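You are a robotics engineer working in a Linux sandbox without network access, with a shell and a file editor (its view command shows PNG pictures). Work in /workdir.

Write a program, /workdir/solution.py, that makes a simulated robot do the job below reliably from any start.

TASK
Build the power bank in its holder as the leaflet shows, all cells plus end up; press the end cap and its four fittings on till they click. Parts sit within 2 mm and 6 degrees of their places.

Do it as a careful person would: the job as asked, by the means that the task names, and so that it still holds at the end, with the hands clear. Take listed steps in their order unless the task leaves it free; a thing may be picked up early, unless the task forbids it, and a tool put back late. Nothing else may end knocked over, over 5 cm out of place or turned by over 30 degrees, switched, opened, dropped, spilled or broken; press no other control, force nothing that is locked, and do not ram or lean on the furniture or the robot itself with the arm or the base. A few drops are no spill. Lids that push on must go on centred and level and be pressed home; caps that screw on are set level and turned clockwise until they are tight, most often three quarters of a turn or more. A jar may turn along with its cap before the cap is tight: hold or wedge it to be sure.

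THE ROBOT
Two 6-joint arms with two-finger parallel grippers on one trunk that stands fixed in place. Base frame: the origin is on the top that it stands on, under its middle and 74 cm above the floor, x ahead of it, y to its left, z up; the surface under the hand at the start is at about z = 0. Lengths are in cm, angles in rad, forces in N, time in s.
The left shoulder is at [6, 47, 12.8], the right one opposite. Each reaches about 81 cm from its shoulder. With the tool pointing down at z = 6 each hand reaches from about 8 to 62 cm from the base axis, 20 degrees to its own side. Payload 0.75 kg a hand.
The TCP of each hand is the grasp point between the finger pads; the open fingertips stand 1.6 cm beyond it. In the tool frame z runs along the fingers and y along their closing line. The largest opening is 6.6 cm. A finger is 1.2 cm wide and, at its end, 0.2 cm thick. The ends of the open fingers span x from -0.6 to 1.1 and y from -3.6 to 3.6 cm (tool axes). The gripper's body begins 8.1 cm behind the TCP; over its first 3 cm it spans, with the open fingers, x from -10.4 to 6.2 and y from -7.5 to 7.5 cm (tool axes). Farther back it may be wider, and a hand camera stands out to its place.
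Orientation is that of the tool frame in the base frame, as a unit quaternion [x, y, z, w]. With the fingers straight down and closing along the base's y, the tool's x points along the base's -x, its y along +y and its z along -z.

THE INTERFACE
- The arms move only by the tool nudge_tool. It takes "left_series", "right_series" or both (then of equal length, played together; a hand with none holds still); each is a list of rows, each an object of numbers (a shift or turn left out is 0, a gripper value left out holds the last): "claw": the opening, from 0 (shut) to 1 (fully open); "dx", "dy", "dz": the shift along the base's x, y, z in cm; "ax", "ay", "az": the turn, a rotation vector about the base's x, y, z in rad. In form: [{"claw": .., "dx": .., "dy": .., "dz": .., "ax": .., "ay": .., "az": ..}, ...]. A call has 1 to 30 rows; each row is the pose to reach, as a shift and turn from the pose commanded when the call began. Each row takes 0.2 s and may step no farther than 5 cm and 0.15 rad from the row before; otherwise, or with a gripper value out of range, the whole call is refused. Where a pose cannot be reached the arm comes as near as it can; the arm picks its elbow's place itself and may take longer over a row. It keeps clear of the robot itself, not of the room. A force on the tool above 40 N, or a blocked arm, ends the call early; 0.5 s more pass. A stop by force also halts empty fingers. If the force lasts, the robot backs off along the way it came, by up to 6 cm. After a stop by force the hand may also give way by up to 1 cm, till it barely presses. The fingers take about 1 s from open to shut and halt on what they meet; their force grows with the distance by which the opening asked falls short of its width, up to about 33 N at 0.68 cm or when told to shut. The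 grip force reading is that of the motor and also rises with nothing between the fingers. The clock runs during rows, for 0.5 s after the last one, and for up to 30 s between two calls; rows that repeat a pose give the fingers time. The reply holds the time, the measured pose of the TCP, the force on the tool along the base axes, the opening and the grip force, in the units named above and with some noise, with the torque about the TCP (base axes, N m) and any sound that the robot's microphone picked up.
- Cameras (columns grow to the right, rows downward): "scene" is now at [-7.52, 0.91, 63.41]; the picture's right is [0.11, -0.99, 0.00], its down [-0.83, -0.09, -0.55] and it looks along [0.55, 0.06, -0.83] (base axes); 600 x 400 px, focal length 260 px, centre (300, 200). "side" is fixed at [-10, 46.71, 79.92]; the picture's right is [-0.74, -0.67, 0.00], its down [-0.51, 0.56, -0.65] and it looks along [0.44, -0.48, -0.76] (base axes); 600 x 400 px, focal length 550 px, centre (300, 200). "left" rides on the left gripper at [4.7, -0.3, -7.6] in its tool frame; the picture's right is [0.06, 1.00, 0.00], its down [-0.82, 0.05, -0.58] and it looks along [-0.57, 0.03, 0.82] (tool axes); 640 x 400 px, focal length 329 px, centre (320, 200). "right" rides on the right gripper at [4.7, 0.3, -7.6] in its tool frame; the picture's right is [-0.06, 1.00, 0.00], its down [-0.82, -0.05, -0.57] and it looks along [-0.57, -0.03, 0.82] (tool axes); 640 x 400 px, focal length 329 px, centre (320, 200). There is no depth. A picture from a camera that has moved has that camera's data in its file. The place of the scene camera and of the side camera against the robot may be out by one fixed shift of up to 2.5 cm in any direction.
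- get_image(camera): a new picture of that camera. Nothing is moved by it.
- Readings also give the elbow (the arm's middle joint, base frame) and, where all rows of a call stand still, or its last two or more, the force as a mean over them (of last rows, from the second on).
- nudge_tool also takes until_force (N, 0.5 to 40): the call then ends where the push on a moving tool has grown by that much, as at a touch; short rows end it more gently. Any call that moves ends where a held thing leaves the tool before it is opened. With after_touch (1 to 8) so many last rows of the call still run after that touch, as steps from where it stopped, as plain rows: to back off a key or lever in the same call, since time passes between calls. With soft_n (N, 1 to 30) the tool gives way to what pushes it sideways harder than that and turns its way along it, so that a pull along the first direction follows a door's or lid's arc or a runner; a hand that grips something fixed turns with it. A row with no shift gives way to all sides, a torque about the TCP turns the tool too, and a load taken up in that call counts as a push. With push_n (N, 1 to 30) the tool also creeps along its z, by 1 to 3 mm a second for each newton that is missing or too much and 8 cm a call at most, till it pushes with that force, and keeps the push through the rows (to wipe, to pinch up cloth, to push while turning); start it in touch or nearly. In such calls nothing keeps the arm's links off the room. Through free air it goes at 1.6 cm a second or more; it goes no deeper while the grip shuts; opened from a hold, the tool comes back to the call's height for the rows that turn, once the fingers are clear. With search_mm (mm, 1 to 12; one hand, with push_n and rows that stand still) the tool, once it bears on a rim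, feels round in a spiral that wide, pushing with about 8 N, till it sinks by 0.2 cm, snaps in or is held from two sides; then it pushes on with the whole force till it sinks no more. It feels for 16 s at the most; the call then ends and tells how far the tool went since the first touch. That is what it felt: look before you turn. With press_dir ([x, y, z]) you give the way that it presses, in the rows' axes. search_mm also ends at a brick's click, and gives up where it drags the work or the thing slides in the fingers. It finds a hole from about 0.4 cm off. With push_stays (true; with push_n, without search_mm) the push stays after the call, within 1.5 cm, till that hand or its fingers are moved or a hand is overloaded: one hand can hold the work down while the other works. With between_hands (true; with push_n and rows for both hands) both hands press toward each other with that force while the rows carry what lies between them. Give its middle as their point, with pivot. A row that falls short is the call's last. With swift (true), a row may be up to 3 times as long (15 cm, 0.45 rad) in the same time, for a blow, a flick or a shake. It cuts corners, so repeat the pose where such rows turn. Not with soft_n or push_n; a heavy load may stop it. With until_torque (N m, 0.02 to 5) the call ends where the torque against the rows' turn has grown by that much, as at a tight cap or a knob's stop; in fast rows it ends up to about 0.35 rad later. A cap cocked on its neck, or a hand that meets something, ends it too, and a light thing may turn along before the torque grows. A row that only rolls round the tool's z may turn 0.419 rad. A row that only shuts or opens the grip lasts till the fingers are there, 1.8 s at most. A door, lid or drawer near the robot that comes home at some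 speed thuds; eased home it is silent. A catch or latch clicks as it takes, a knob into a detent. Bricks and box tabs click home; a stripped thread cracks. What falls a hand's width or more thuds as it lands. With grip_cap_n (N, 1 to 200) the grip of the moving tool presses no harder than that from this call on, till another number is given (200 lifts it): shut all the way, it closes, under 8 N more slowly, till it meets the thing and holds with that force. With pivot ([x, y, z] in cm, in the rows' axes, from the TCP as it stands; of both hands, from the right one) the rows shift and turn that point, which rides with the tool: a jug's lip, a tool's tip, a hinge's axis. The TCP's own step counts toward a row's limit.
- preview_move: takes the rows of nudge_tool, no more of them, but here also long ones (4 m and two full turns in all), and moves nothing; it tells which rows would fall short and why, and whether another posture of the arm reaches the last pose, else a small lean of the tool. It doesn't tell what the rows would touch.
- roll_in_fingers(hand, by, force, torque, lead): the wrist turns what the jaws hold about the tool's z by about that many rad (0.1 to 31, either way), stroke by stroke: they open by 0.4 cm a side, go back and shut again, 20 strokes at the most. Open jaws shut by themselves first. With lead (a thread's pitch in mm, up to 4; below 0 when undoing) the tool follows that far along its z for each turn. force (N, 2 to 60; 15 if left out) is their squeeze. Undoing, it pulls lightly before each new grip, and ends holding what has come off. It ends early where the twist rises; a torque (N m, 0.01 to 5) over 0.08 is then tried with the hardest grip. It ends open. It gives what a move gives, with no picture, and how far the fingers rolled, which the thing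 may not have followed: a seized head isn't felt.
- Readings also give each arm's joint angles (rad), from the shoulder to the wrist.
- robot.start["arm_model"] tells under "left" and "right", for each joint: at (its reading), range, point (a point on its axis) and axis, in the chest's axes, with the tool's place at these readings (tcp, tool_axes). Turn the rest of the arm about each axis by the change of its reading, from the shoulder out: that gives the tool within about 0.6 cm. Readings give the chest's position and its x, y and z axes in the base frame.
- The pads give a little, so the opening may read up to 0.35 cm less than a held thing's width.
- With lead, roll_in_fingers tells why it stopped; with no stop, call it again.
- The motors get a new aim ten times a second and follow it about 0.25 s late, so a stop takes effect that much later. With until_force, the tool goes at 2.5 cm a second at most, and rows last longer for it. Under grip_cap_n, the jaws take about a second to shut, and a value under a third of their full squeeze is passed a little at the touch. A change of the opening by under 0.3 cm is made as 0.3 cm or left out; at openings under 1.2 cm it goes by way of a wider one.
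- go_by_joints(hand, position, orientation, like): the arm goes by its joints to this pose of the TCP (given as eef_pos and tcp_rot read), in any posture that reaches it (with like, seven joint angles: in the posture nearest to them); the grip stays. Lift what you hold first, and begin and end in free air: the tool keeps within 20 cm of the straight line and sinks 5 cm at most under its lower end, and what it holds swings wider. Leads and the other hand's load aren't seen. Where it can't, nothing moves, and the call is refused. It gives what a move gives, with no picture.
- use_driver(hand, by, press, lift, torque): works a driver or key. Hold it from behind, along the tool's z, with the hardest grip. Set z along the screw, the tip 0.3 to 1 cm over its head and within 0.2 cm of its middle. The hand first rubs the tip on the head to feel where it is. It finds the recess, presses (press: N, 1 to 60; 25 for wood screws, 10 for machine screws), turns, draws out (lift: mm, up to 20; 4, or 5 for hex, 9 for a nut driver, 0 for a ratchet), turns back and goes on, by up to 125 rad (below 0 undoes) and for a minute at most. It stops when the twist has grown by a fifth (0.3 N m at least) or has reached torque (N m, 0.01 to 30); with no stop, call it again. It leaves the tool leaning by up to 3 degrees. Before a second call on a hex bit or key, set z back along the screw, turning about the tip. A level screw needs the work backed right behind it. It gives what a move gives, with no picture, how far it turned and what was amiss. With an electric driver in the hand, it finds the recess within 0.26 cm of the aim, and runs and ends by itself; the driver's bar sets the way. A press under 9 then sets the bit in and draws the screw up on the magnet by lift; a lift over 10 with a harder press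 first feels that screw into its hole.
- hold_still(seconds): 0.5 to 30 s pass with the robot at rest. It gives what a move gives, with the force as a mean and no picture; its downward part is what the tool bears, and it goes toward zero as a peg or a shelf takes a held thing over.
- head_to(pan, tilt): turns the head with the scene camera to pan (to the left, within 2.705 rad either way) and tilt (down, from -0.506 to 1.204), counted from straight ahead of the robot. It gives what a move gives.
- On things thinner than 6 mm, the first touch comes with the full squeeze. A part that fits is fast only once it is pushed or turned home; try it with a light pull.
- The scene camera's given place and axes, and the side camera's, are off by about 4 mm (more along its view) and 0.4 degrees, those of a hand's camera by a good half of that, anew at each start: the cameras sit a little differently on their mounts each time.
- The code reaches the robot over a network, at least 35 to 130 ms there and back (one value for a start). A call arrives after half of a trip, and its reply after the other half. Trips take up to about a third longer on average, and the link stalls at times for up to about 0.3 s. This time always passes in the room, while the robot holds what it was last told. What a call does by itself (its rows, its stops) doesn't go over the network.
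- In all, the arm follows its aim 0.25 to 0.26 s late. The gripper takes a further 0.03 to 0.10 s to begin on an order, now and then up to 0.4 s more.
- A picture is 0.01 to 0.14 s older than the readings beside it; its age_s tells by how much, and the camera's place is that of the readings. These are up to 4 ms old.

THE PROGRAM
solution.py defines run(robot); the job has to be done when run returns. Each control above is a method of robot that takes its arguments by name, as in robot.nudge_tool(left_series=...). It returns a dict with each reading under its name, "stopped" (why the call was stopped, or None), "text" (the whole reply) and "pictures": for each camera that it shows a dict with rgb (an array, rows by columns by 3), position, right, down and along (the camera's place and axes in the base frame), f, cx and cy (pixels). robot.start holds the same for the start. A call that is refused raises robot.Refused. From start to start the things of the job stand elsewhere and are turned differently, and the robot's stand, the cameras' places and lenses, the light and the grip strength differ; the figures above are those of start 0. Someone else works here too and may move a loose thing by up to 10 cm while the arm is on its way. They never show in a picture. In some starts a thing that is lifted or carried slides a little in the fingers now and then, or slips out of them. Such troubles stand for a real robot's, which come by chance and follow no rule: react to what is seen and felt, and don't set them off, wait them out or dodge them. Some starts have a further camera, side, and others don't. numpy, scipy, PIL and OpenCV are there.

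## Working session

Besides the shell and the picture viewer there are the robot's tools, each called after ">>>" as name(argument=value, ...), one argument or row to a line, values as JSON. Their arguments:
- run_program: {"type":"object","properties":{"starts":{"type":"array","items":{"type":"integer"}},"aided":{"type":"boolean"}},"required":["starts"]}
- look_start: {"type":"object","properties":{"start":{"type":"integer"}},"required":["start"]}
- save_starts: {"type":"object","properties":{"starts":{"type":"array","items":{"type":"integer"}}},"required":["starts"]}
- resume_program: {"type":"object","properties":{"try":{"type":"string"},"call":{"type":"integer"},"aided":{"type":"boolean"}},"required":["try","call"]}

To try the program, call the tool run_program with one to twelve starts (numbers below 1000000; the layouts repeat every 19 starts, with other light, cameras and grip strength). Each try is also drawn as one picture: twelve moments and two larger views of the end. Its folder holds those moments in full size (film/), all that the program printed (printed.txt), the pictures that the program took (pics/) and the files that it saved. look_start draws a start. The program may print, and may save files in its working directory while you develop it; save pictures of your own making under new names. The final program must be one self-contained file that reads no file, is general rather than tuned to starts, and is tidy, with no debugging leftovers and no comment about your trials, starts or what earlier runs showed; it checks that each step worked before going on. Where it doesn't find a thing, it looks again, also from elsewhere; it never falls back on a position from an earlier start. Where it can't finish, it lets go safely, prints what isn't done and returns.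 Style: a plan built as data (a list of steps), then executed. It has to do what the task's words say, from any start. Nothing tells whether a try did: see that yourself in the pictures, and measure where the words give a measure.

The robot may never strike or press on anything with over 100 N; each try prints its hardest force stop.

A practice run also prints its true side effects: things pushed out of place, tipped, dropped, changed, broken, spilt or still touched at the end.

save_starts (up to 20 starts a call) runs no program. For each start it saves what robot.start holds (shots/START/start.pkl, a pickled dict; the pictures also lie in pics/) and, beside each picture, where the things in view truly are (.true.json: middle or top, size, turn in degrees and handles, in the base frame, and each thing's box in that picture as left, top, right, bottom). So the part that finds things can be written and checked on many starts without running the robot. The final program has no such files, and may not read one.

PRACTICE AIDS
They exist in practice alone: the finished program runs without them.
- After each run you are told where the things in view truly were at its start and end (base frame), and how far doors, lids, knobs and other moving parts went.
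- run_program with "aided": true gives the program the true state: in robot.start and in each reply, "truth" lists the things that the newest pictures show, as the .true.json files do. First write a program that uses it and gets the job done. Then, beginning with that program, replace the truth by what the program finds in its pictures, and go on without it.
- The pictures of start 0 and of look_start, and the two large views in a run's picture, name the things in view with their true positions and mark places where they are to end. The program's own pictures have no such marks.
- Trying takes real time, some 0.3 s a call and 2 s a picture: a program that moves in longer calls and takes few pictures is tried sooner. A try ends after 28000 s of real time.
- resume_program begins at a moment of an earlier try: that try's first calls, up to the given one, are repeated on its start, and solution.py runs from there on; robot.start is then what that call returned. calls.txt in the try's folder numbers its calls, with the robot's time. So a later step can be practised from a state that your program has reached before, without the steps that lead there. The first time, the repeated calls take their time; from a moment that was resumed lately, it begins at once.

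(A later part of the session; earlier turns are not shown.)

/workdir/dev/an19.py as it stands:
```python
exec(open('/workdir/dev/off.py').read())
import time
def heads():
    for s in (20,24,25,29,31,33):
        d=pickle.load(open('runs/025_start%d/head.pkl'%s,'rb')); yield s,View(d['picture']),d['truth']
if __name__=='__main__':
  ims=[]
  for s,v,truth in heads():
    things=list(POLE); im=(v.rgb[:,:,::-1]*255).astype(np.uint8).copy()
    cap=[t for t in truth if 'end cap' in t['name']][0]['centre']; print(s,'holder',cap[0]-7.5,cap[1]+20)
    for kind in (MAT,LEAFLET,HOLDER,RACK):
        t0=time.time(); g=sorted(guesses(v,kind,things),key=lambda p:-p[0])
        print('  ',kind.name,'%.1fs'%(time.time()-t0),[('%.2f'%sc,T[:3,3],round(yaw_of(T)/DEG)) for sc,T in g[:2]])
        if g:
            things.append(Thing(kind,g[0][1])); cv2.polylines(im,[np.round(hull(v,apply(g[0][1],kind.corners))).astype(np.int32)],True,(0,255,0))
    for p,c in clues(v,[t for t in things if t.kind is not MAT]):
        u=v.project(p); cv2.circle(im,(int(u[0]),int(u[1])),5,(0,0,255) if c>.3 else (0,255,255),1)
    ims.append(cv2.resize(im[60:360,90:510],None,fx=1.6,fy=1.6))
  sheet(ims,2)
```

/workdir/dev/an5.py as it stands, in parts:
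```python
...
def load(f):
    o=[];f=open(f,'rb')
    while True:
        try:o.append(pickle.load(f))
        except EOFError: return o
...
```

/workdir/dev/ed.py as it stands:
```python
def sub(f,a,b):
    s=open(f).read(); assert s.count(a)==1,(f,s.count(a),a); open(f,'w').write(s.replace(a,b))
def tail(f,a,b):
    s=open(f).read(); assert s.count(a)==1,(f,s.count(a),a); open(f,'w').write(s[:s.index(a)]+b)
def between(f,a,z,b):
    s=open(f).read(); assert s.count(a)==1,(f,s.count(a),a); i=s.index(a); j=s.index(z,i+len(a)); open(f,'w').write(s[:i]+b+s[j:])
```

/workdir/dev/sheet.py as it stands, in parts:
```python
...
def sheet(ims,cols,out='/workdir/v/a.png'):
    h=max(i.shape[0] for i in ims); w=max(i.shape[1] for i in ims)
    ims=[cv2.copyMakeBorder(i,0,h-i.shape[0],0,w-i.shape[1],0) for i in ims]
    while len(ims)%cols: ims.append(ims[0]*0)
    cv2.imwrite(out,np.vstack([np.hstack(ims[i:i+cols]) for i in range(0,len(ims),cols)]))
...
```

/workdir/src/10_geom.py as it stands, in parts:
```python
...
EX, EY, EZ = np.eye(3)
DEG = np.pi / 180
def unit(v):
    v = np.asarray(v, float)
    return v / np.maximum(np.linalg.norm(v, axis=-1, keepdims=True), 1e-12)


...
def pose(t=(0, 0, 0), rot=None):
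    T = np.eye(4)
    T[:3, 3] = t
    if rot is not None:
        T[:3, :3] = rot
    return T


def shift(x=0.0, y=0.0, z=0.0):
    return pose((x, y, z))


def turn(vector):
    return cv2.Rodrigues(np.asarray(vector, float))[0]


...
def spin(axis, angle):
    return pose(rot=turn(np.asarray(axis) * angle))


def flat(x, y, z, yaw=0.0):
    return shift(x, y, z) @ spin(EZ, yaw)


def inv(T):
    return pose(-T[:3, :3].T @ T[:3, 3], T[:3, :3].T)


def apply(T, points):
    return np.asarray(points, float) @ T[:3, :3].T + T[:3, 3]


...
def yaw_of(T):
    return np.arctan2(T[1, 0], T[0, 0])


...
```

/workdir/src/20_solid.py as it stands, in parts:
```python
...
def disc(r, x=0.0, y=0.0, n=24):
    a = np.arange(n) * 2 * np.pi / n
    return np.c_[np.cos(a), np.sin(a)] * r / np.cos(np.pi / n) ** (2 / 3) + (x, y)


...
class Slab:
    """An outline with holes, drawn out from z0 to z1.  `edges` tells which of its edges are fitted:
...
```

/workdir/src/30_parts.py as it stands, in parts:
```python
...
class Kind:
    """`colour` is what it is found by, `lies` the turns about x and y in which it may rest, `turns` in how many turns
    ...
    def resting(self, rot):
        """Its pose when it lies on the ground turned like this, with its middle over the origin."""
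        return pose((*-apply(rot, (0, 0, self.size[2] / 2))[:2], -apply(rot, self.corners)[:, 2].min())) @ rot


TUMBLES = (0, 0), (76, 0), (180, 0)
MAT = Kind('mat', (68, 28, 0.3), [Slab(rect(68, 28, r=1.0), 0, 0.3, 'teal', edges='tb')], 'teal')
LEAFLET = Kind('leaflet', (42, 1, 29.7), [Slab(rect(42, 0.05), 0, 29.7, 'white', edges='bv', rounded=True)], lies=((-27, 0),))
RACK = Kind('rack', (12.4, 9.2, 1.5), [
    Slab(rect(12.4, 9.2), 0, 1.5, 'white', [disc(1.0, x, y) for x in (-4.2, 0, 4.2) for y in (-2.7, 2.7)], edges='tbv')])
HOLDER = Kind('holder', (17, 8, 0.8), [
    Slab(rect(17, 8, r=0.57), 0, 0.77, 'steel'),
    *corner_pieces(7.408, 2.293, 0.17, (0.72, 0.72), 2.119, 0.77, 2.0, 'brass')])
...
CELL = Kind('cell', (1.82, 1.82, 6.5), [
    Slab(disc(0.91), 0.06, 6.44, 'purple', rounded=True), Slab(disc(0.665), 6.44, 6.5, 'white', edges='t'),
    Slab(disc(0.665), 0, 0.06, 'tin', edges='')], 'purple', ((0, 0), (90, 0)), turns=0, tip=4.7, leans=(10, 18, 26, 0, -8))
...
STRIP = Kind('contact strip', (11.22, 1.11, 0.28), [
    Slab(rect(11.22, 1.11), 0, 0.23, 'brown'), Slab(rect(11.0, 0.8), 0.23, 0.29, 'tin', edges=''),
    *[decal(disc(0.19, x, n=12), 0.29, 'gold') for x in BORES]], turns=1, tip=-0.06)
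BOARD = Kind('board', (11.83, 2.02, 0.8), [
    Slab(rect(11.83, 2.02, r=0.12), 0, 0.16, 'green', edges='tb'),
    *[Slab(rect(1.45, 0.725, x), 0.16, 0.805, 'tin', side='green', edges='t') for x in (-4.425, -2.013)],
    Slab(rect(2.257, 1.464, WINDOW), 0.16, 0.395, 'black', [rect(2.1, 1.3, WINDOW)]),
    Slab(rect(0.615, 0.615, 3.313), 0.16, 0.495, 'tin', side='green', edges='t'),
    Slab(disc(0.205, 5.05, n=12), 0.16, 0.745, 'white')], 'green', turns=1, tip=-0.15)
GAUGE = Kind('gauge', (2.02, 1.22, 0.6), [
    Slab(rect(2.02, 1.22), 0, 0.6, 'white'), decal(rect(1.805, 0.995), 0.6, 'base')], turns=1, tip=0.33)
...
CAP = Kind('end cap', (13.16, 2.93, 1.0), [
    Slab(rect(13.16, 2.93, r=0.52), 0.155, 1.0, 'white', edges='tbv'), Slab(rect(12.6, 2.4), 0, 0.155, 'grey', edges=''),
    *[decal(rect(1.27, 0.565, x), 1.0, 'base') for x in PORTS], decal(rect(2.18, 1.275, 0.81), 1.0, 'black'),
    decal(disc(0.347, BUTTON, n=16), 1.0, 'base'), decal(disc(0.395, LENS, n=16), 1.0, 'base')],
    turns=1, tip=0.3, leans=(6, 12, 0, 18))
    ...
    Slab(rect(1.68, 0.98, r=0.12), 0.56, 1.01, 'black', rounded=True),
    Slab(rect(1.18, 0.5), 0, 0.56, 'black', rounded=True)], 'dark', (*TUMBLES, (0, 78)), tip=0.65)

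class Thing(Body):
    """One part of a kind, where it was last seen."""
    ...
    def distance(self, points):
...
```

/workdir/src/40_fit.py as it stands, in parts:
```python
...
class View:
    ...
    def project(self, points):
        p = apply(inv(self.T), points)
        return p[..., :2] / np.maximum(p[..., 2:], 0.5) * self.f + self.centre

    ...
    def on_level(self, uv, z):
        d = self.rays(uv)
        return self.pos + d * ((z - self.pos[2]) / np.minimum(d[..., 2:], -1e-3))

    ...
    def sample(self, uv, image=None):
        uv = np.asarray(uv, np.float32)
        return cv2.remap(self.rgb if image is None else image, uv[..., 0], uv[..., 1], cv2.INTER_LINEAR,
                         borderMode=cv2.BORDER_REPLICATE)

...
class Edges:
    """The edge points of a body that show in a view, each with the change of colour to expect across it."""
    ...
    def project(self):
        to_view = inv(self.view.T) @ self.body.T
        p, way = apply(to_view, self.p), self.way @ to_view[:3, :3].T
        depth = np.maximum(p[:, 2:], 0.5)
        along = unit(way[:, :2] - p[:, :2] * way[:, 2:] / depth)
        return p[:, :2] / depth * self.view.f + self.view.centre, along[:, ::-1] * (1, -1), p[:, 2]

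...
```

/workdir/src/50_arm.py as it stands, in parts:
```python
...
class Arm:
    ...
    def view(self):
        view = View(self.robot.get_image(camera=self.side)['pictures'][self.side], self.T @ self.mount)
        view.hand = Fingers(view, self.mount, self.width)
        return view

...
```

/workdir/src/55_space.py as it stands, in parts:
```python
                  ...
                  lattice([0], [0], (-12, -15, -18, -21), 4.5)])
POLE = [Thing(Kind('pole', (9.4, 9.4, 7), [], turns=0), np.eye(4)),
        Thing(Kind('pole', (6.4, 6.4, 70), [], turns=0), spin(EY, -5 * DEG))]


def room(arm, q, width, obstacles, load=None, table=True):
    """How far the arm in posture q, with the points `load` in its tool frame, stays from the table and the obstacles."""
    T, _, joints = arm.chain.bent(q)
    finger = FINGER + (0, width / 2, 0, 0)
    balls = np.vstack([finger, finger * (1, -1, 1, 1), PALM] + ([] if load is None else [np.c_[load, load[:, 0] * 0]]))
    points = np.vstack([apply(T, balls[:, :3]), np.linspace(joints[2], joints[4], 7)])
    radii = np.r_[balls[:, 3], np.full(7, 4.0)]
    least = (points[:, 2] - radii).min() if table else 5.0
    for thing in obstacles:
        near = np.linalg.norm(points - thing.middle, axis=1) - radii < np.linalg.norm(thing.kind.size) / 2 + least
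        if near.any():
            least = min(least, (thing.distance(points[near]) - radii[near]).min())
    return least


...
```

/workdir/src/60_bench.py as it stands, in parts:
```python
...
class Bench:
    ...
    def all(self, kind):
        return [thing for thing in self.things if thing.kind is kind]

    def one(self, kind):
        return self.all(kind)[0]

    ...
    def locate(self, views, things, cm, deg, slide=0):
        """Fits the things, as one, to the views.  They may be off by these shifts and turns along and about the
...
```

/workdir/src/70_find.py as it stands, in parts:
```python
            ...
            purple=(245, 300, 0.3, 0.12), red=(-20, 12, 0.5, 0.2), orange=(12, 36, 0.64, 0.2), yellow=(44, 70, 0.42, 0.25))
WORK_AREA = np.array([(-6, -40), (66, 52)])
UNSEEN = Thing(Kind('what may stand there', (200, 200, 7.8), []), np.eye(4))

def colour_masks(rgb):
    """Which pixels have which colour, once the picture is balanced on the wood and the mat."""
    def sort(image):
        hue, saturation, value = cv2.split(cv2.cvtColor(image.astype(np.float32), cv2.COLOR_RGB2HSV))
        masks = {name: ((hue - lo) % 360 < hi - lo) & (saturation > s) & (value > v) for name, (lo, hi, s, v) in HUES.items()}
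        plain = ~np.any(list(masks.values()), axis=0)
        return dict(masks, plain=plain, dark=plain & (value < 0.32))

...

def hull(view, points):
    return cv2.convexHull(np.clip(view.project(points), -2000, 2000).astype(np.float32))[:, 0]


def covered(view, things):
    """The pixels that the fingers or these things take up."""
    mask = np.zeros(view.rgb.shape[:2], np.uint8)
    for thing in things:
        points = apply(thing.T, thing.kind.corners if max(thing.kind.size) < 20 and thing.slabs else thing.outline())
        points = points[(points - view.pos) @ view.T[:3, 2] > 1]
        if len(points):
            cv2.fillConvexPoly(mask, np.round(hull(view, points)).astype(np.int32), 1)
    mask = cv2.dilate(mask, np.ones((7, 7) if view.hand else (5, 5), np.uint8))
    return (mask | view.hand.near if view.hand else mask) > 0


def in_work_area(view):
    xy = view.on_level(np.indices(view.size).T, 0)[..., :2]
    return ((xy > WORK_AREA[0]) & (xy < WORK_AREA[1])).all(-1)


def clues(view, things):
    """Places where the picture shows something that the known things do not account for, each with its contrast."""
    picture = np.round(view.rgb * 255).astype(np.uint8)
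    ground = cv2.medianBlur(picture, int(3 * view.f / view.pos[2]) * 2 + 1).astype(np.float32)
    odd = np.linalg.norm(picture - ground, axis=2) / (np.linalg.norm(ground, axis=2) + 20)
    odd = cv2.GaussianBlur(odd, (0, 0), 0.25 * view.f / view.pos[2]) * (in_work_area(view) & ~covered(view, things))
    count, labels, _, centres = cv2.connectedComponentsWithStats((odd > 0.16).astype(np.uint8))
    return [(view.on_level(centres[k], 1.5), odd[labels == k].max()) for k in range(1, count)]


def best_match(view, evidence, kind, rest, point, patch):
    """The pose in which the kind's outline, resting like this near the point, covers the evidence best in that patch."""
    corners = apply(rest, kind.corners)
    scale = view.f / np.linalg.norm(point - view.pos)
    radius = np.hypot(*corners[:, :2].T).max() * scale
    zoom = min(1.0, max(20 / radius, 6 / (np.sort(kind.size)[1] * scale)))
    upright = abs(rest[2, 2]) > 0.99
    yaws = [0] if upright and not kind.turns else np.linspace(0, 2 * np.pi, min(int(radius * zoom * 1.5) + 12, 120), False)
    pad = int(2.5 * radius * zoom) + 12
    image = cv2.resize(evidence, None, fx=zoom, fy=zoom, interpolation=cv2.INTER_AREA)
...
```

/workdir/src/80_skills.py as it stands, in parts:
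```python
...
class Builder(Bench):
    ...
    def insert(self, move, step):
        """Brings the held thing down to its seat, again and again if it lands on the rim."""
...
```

View /workdir/v/a.png

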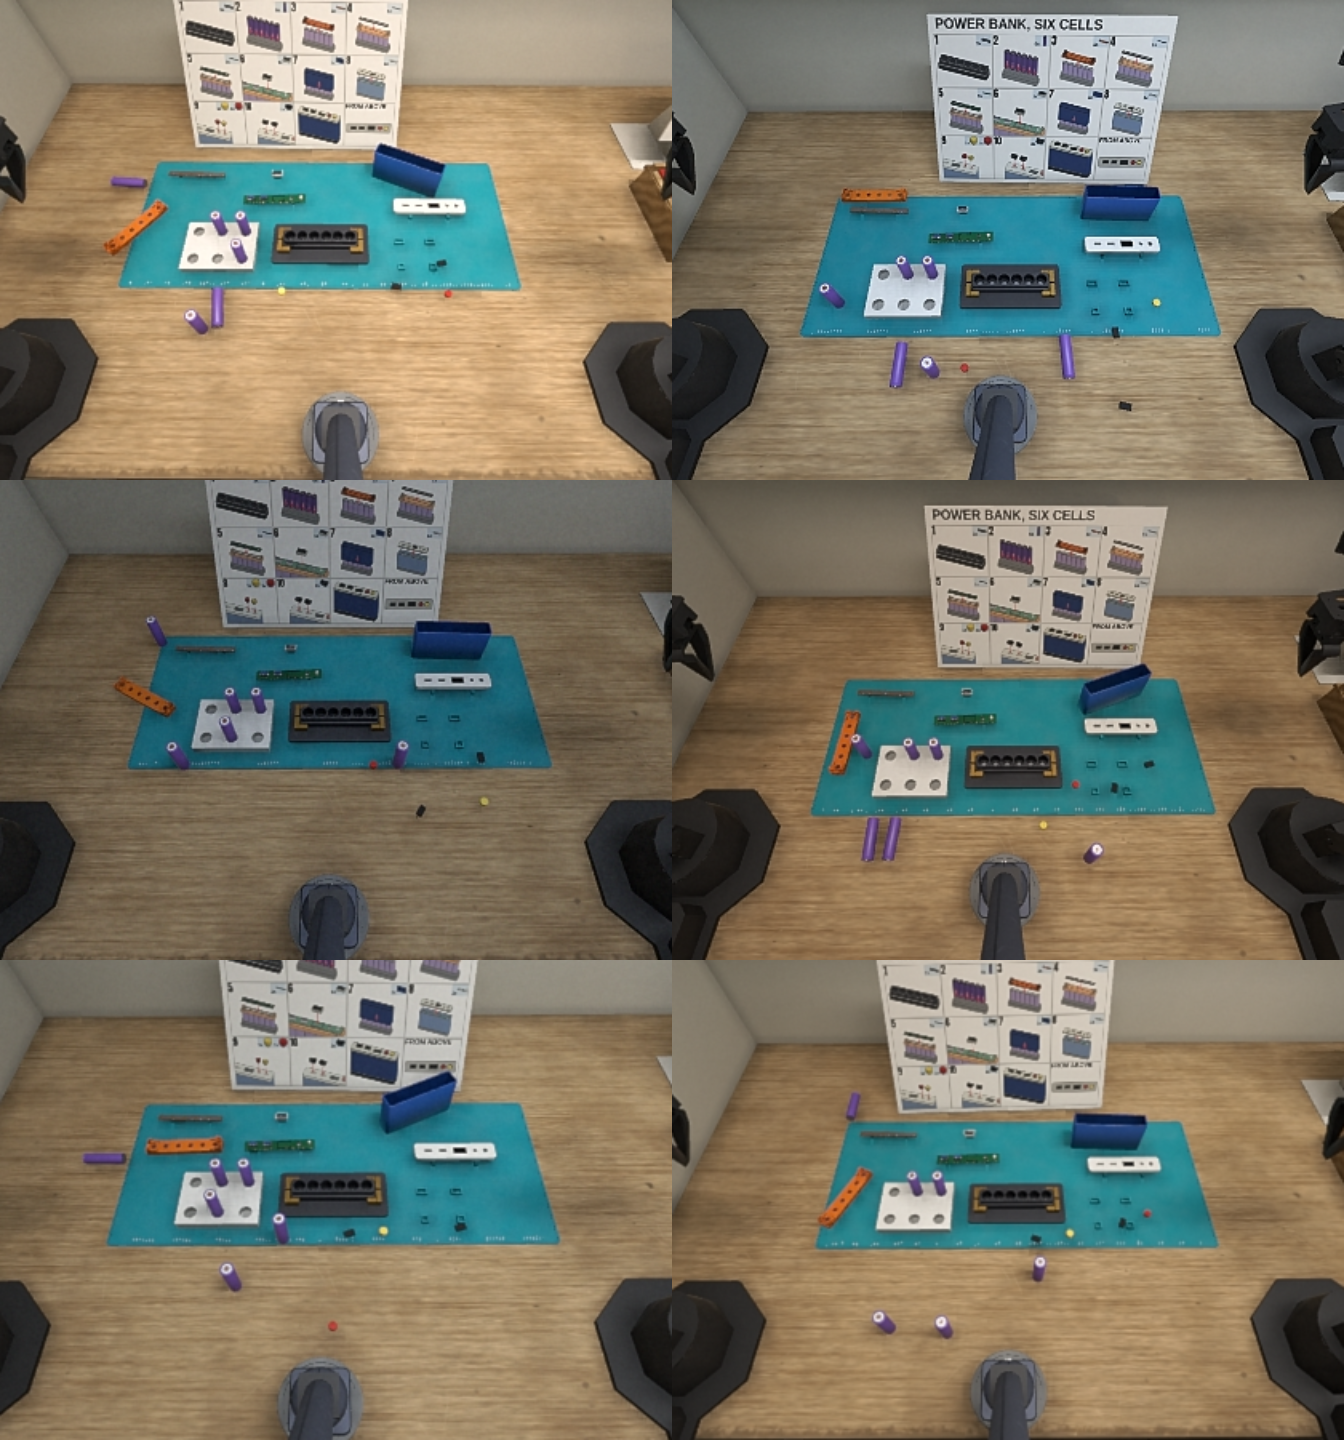

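```bash
cd /workdir && sed -i 's/(6.4, 6.4, 70)/(6.4, 6.4, 50)/' src/55_space.py && python3 dev/an19.py
```

```text
20 holder 30.299999999999997 3.5
   mat 0.1s [('0.79', array([33.37,  3.21,  0.3 ]), 86)]
   leaflet 0.1s [('0.62', array([52.1 ,  9.82,  0.31]), -94), ('0.37', array([-19.84,  17.04,   0.31]), -94)]
   holder 0.1s [('0.82', array([28.21,  2.68,  0.3 ]), 86), ('0.63', array([27.64, 18.53,  0.3 ]), 94)]
   rack 0.1s [('0.88', array([27.65, 20.62,  0.3 ]), 94), ('0.87', array([27.48, 20.51,  0.3 ]), 86)]
24 holder 20.3 -1.5
   mat 0.1s [('0.72', array([24.31, -0.42,  0.3 ]), 86)]
   leaflet 0.1s [('0.62', array([44.02, -5.36,  0.31]), -94), ('0.51', array([18.17, 62.24,  0.31]), -171)]
   holder 0.1s [('0.64', array([68.78, 29.08,  0.3 ]), 94), ('0.62', array([  7.74, -41.14,   0.3 ]), 154)]
   rack 0.1s [('0.80', array([19.34, 17.23,  0.3 ]), 94), ('0.77', array([-9.2 , 49.04,  0.3 ]), 86)]
25 holder 30.299999999999997 -1.5
   mat 0.1s [('0.75', array([32.24, -0.14,  0.3 ]), 86)]
   leaflet 0.1s [('0.63', array([52.69,  1.47,  0.31]), 86), ('0.51', array([ 2.94, 54.56,  0.31]), -154)]
   holder 0.1s [('0.77', array([29.43, -0.16,  0.3 ]), 86), ('0.63', array([  7.14, -40.84,   0.3 ]), 154)]
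   rack 0.1s [('0.84', array([27.99, 16.93,  0.3 ]), 94), ('0.60', array([ 4.56, 42.28,  0.3 ]), 0)]
29 holder 20.3 -1.5
   mat 0.1s [('0.69', array([25.14, -2.56,  0.3 ]), 94)]
   leaflet 0.1s [('0.64', array([41.38, -5.71,  0.31]), -94), ('0.54', array([15.03, 69.29,  0.31]), -146)]
   holder 0.1s [('0.64', array([67.9 , 29.17,  0.3 ]), 94), ('0.63', array([  7.29, -41.34,   0.3 ]), 154)]
   rack 0.1s [('0.79', array([-9.44, 47.6 ,  0.3 ]), 86), ('0.77', array([18.79, 16.42,  0.3 ]), 94)]
31 holder 30.299999999999997 -1.5
   mat 0.1s [('0.74', array([35.85, -0.18,  0.3 ]), 94)]
   leaflet 0.1s [('0.61', array([55.55, -5.25,  0.31]), -77), ('0.40', array([ -5.59, -44.92,   0.31]), -51)]
   holder 0.1s [('0.79', array([30.61,  0.63,  0.3 ]), 94), ('0.63', array([29.83, 19.98,  0.3 ]), 86)]
   rack 0.1s [('0.88', array([29.61, 17.96,  0.3 ]), 94), ('0.59', array([ 10.06, -41.51,   0.3 ]), 137)]
33 holder 30.299999999999997 -1.5
   mat 0.1s [('0.76', array([32.13, -0.37,  0.3 ]), 86)]
   leaflet 0.1s [('0.60', array([52.51,  0.27,  0.31]), -86), ('0.38', array([-17.4 ,  25.24,   0.31]), -103)]
   holder 0.1s [('0.79', array([28.93, -2.01,  0.3 ]), 94), ('0.63', array([28.  , 17.73,  0.3 ]), 86)]
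   rack 0.1s [('0.87', array([28.05, 16.12,  0.3 ]), 94), ('0.59', array([  8.5 , -42.97,   0.3 ]), 137)]
```

View /workdir/v/a.png

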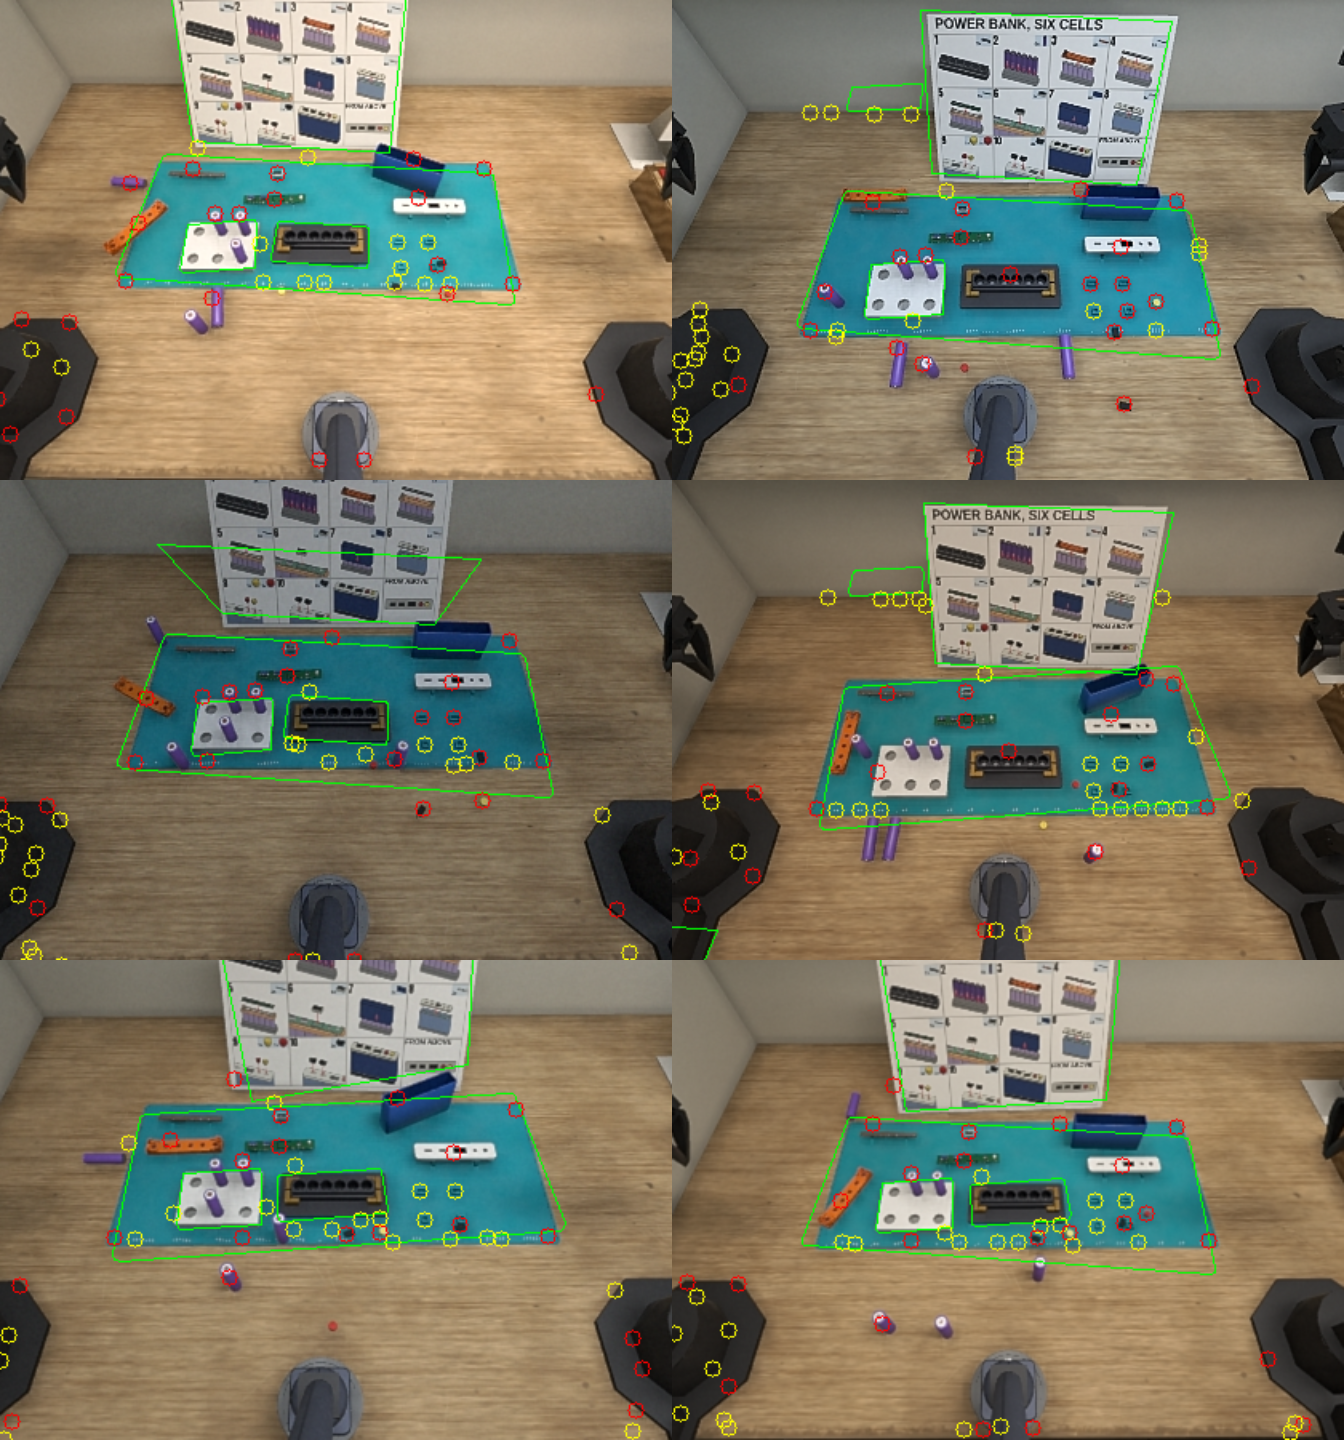

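```bash
cd /workdir && python3 - <<'P'
import sys; sys.path.insert(0,'dev')
from ed import *
between('src/55_space.py','POLE = [','\n\n\ndef room','''POLE = [Thing(Kind('foot of the pole', (9.4, 9.4, 7), [Slab(disc(4.7), 0, 5, 'grey')], turns=0), np.eye(4)),
        Thing(Kind('pole', (6.4, 6.4, 70), [], turns=0), spin(EY, -5 * DEG))]''')
sub('src/30_parts.py',"TUMBLES = (0, 0), (76, 0), (180, 0)","TUMBLES = (0, 0), (76, 0), (-76, 0), (180, 0)")
sub('src/30_parts.py',"(*TUMBLES, (0, 78))","(*TUMBLES, (0, 78), (0, -78))")
f='src/70_find.py'
sub(f,"WORK_AREA = np.array([(-6, -40), (66, 52)])\n","")
tail(f,'def hull(view','''def hull(view, points):
    return cv2.convexHull(np.clip(view.project(points), -2000, 2000).astype(np.float32))[:, 0]


def covered(view, things):
    """The pixels that the fingers or these things take up."""
    mask = np.zeros(view.rgb.shape[:2], np.uint8)
    for thing in things:
        points = apply(thing.T, thing.outline() if thing.kind is LEAFLET else thing.kind.corners) if thing.slabs else []
        points = [p for p in points if (p - view.pos) @ view.T[:3, 2] > 1]
        if points:
            cv2.fillConvexPoly(mask, np.round(hull(view, points)).astype(np.int32), 1)
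    mask = cv2.dilate(mask, np.ones((7, 7) if view.hand else (3, 3), np.uint8))
    return (mask | view.hand.near if view.hand else mask) > 0


def in_work_area(points):
    x, y = points[..., 0], points[..., 1]
    return (x > -4) & (x < 61) & (y > -38) & (y < 52) & (np.hypot(x - 6, np.abs(y) - 47) > 17)


def best_match(view, evidence, kind, rest, point, patch, yaws):
    """The pose in which the kind's outline, resting like this near the point, covers the evidence best in that patch."""
    corners = apply(rest, kind.corners)
    scale = view.f / np.linalg.norm(point - view.pos)
    radius = np.linalg.norm(kind.size) / 2 * scale
    zoom = min(1.0, max(50 / radius, 8 / (np.sort(kind.size)[1] * scale)))
    pad = int(3 * radius * zoom) + 12
    image = cv2.resize(evidence, None, fx=zoom, fy=zoom, interpolation=cv2.INTER_AREA)
    image = cv2.copyMakeBorder(image, *[2 * pad] * 4, cv2.BORDER_CONSTANT, value=0.3)
    middle = point + EZ * corners[:, 2].max() / 2
    anchor, best = view.project(middle), (-1.0, None, 0.0)
    for yaw in yaws:
        T = flat(*point, yaw)
        outline = (hull(view, apply(T, corners)) - anchor) * zoom
        lead = np.clip(np.ceil(4 - outline.min(0)).astype(int), 0, pad)
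        inside = np.zeros(np.clip(outline.max(0) + lead + 5, 1, 2 * pad).astype(int)[::-1], np.uint8)
        cv2.fillConvexPoly(inside, np.round((outline + lead) * 16).astype(np.int32), 1, shift=4)
        ring = cv2.dilate(inside, np.ones((7, 7), np.uint8)) - inside
        template = (inside / max(inside.sum(), 1) - 0.6 * ring / max(ring.sum(), 1)).astype(np.float32)
        (x0, y0), (x1, y1) = np.round(np.clip(patch, 0, view.size - 1) * zoom).astype(int) + 2 * pad - lead
        window = image[y0:y1 + inside.shape[0], x0:x1 + inside.shape[1]]
        _, score, _, at = cv2.minMaxLoc(cv2.matchTemplate(window, template, cv2.TM_CCORR))
        if score > best[0]:
            pixel = (np.add(at, (x0, y0)) + lead - 2 * pad + 0.5) / zoom - 0.5
            best = score, pose(view.on_level(pixel, middle[2]) - middle) @ T @ rest, yaw
    return best


def guesses(view, kind, things, near=None):
    """For each patch of the kind's colour and each way that it can rest: its likeliest pose there, with a score."""
    if view.masks is None:
        view.masks = colour_masks(view.rgb)
    hidden = covered(view, [t for t in things if t.kind is not MAT and not (t.kind is RACK and kind is CELL)])
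    places = view.on_level(np.indices(view.size).T, 1.0)
    scale = view.f / np.linalg.norm((view.on_level(view.centre, 0) if near is None else near) - view.pos)
    area = np.sort(kind.size)[1] * max(kind.size) * scale ** 2
    mask = view.masks[kind.colour].astype(np.uint8)
    contours, tree = cv2.findContours(mask, cv2.RETR_CCOMP, cv2.CHAIN_APPROX_SIMPLE)
    for k, contour in enumerate(contours):
        if tree[0, k, 3] >= 0 and cv2.contourArea(contour) < 0.5 * area:
            cv2.fillPoly(mask, [contour], 1)
    mask = cv2.morphologyEx(mask, cv2.MORPH_OPEN, np.ones((5, 5) if view.hand else (3, 3), np.uint8))
    evidence = np.where(hidden, 0.3, mask).astype(np.float32)
    wanted = in_work_area(places) & (near is None or np.linalg.norm(places - near, axis=2) < 5 + max(kind.size) / 2)
    count, _, boxes, centres = cv2.connectedComponentsWithStats(mask * (wanted & ~hidden))
    margin = np.array([[-1], [1]]) * area ** 0.5 * 0.4
    for k, rest in product(np.flatnonzero(boxes[1:, 4] > 0.12 * area) + 1, kind.rests):
        patch, point = np.array([boxes[k, :2], boxes[k, :2] + boxes[k, 2:4]]), view.on_level(centres[k], 1) - 0.7 * EZ
        alike = not kind.turns and abs(rest[2, 2]) > 0.99
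        score, T, yaw = best_match(view, evidence, kind, rest, point, patch + margin, np.arange(-180, -179 if alike else 0, 6) * DEG)
        if score > 0.3:
            middle = apply(T, (0, 0, kind.size[2] / 2))
            yaws = yaw + np.arange(-6, -5 if alike else 6.1, 1.5) * DEG
            yield best_match(view, evidence, kind, rest, np.r_[middle[:2], 0.3], view.project(middle) + margin, yaws)[:2]


def plus_mark(view, cell, end):
    """How red the middle of an end of the cell (1: its top, 0: its foot) is; None if the view does not show it well."""
    centre, outward = apply(cell.T, (0, 0, end * CELL.size[2])), cell.T[:3, 2] * (2 * end - 1)
    points = centre + np.vstack([disc(r, n=16) for r in (0.05, 0.12, 0.19, 0.26)]) @ cell.T[:3, :2].T
    uv = view.project(points)
    if unit(view.pos - centre) @ outward < 0.4 or not view.inside(uv).all() or view.hand.at(view.hand.near, uv).any():
        return None
    rgb = view.sample(uv[None])[0]
    redness = rgb[:, 0] / (rgb[:, 1:].mean(1) + 0.03)
    return np.percentile(redness, 90) / np.percentile(redness, 15)


class Finder(Bench):
    """Keeps track of where the things are."""

    def levels(self, thing):
        """The heights on which the thing may rest where it is."""
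        feet = apply(thing.T, thing.kind.corners) * (1, 1, 0)
        on_mat = np.concatenate([[9.0] * (not self.all(MAT))] + [mat.distance(feet + (0, 0, 0.15)) for mat in self.all(MAT)])
        deep = np.array([np.abs(apply(inv(mat.T), thing.middle)[:2]) - np.array(MAT.size[:2]) / 2 for mat in self.all(MAT)])
        levels = [0.0] * (not len(deep) or deep.max() > -0.6) + [0.3] * (on_mat.min() < 0.6)
        if thing.kind in (STRIP, BOARD, GAUGE, CAP):
            levels.append(1.0)
        for rack in self.all(RACK):
            if rack is not thing and rack.distance(np.r_[thing.middle[:2], 1.0][None])[0] < 0:
                return [0.62, 1.8]
        return levels

    def settle(self, views, thing, cm):
        """Fits the thing freely, then as resting level on the ground if it seems to.  Returns how well that agrees."""
        agreement = self.locate(views, [thing], (cm, cm, 0.5), (6, 6, 6))
        loose, kind = thing.T, thing.kind
        rest = min((np.eye(4), spin(EX, np.pi), spin(EX, np.pi / 2), spin(EX, -np.pi / 2)), key=lambda T: -T[2, :3] @ loose[2, :3])
        up = loose[:3, :3] @ rest[2, :3] if kind.turns or abs(loose[2, 2]) > 0.7 else unit(EZ - loose[:3, 2] * loose[2, 2])
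        rot = pose(rot=turn(np.cross(up, EZ)) @ loose[:3, :3])
        middle, height = thing.middle, apply(kind.resting(rot), (0, 0, kind.size[2] / 2))[2]
        ground = min(self.levels(thing), key=lambda level: abs(level + height - middle[2]))
        if np.arccos(min(up[2], 1)) < (3 + 6 / max(kind.size)) * DEG:
            eye = np.mean([view.pos for view in views], axis=0)
            middle = eye + (middle - eye) * (ground + height - eye[2]) / (middle[2] - eye[2])
            thing.T = shift(*middle[:2], ground) @ kind.resting(rot)
            level = self.locate(views, [thing], (0.2, 0.2, 0.06), (0.5, 0.5, 3))
            if level > agreement - 0.12:
                return level + 0.03
        thing.T = loose
        lowest = apply(loose, kind.corners)[:, 2].min()
        return agreement - 0.05 - 0.6 * max(min(abs(lowest - level) for level in [0.0, *self.levels(thing)]) - 0.12, 0)

    def identify(self, views, kind, near=None):
        """Adds a thing of this kind that the views show; tells whether there was one."""
        found = [guess for view in views for guess in guesses(view, kind, self.things, near)]
        best, best_mark = None, 0.9
        for score, T in sorted(found, key=lambda guess: -guess[0])[:3 + 2 * len(kind.rests)]:
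            for flip in (0, np.pi)[:1 + (kind in (BOARD, CAP))]:
                thing = Thing(kind, T @ spin(EZ, flip))
                if near is None:
                    mark = score + self.locate(views, [thing], (1, 1, 0), (0, 0, 2))
                else:
                    mark = 0.5 * score + self.settle(views, thing, 0.4) + 0.05 * (thing.T[2, 2] > 0.9)
                if mark > best_mark and all(t.distance(thing.middle[None])[0] > 0 for t in self.all(kind)):
                    best, best_mark = thing, mark
        self.things += [best] if best else []
        return best is not None
''')
P
cat > dev/an20.py <<'P'
exec(open('/workdir/dev/an19.py').read().split("if __name__")[0])
class R: start=pickle.load(open('/workdir/shots/5/start.pkl','rb'))
ims=[]
for s,v,truth in heads():
    b=Finder(R); im=(v.rgb[:,:,::-1]*255).astype(np.uint8).copy()
    cap=[t for t in truth if 'end cap' in t['name']][0]['centre']; print(s,'holder',cap[0]-7.5,cap[1]+20)
    for kind in (MAT,LEAFLET,HOLDER,RACK):
        t0=time.time(); ok=b.identify([v],kind)
        if ok:
            t=b.things[-1]; print('  ',kind.name,'%.1fs'%(time.time()-t0),t.pos,round(yaw_of(t.T)/DEG,1),'%.2f'%Edges(v,t,b.things).agreement())
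            cv2.polylines(im,[np.round(hull(v,apply(t.T,kind.corners))).astype(np.int32)],True,(0,255,0))
    ims.append(cv2.resize(im[60:300,130:470],None,fx=1.3,fy=1.3))
sheet(ims,3)
P
python3 dev/an20.py
```

```text
20 holder 30.299999999999997 3.5
   mat 0.1s [33.59  2.76  0.3 ] -90.3 0.89
   leaflet 0.1s [51.83  8.48  0.31] -91.0 0.89
   holder 0.1s [28.32  2.8   0.3 ] -90.1 0.87
   rack 0.1s [27.55 20.64  0.3 ] -89.9 0.90
24 holder 20.3 -1.5
   mat 0.1s [25.39 -0.48  0.3 ] -89.9 0.89
   leaflet 0.1s [42.95 -7.26  0.31] -91.0 1.00
   holder 0.2s [19.98 -0.47  0.3 ] -89.7 0.95
   rack 0.2s [19.12 17.15  0.3 ] -90.0 0.84
25 holder 30.299999999999997 -1.5
   mat 0.1s [34.16 -0.13  0.3 ] -89.7 0.63
   leaflet 0.1s [50.72  1.07  0.31] -90.0 0.76
   holder 0.1s [29.06 -0.59  0.3 ] -89.6 0.83
   rack 0.1s [28.15 16.77  0.3 ] -89.6 0.93
29 holder 20.3 -1.5
   mat 0.1s [24.88 -0.23  0.3 ] -89.9 0.63
   leaflet 0.1s [41.58 -6.7   0.31] -90.7 0.78
   holder 0.2s [19.38 -1.    0.3 ] -89.9 0.94
   rack 0.1s [18.39 16.28  0.3 ] -89.9 0.80
31 holder 30.299999999999997 -1.5
   mat 0.1s [35.95  0.34  0.3 ] -89.7 0.92
   leaflet 0.1s [53.42 -1.82  0.31] -91.0 0.87
   holder 0.2s [30.5   0.39  0.3 ] -90.1 0.88
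   rack 0.1s [29.51 18.03  0.3 ] -89.7 0.90
33 holder 30.299999999999997 -1.5
   mat 0.1s [33.62 -1.97  0.3 ] -89.8 0.56
   leaflet 0.1s [50.97  1.52  0.31] -87.9 0.86
   holder 0.1s [28.62 -1.43  0.3 ] -89.4 0.88
   rack 0.1s [27.68 15.94  0.3 ] -89.8 0.91
```

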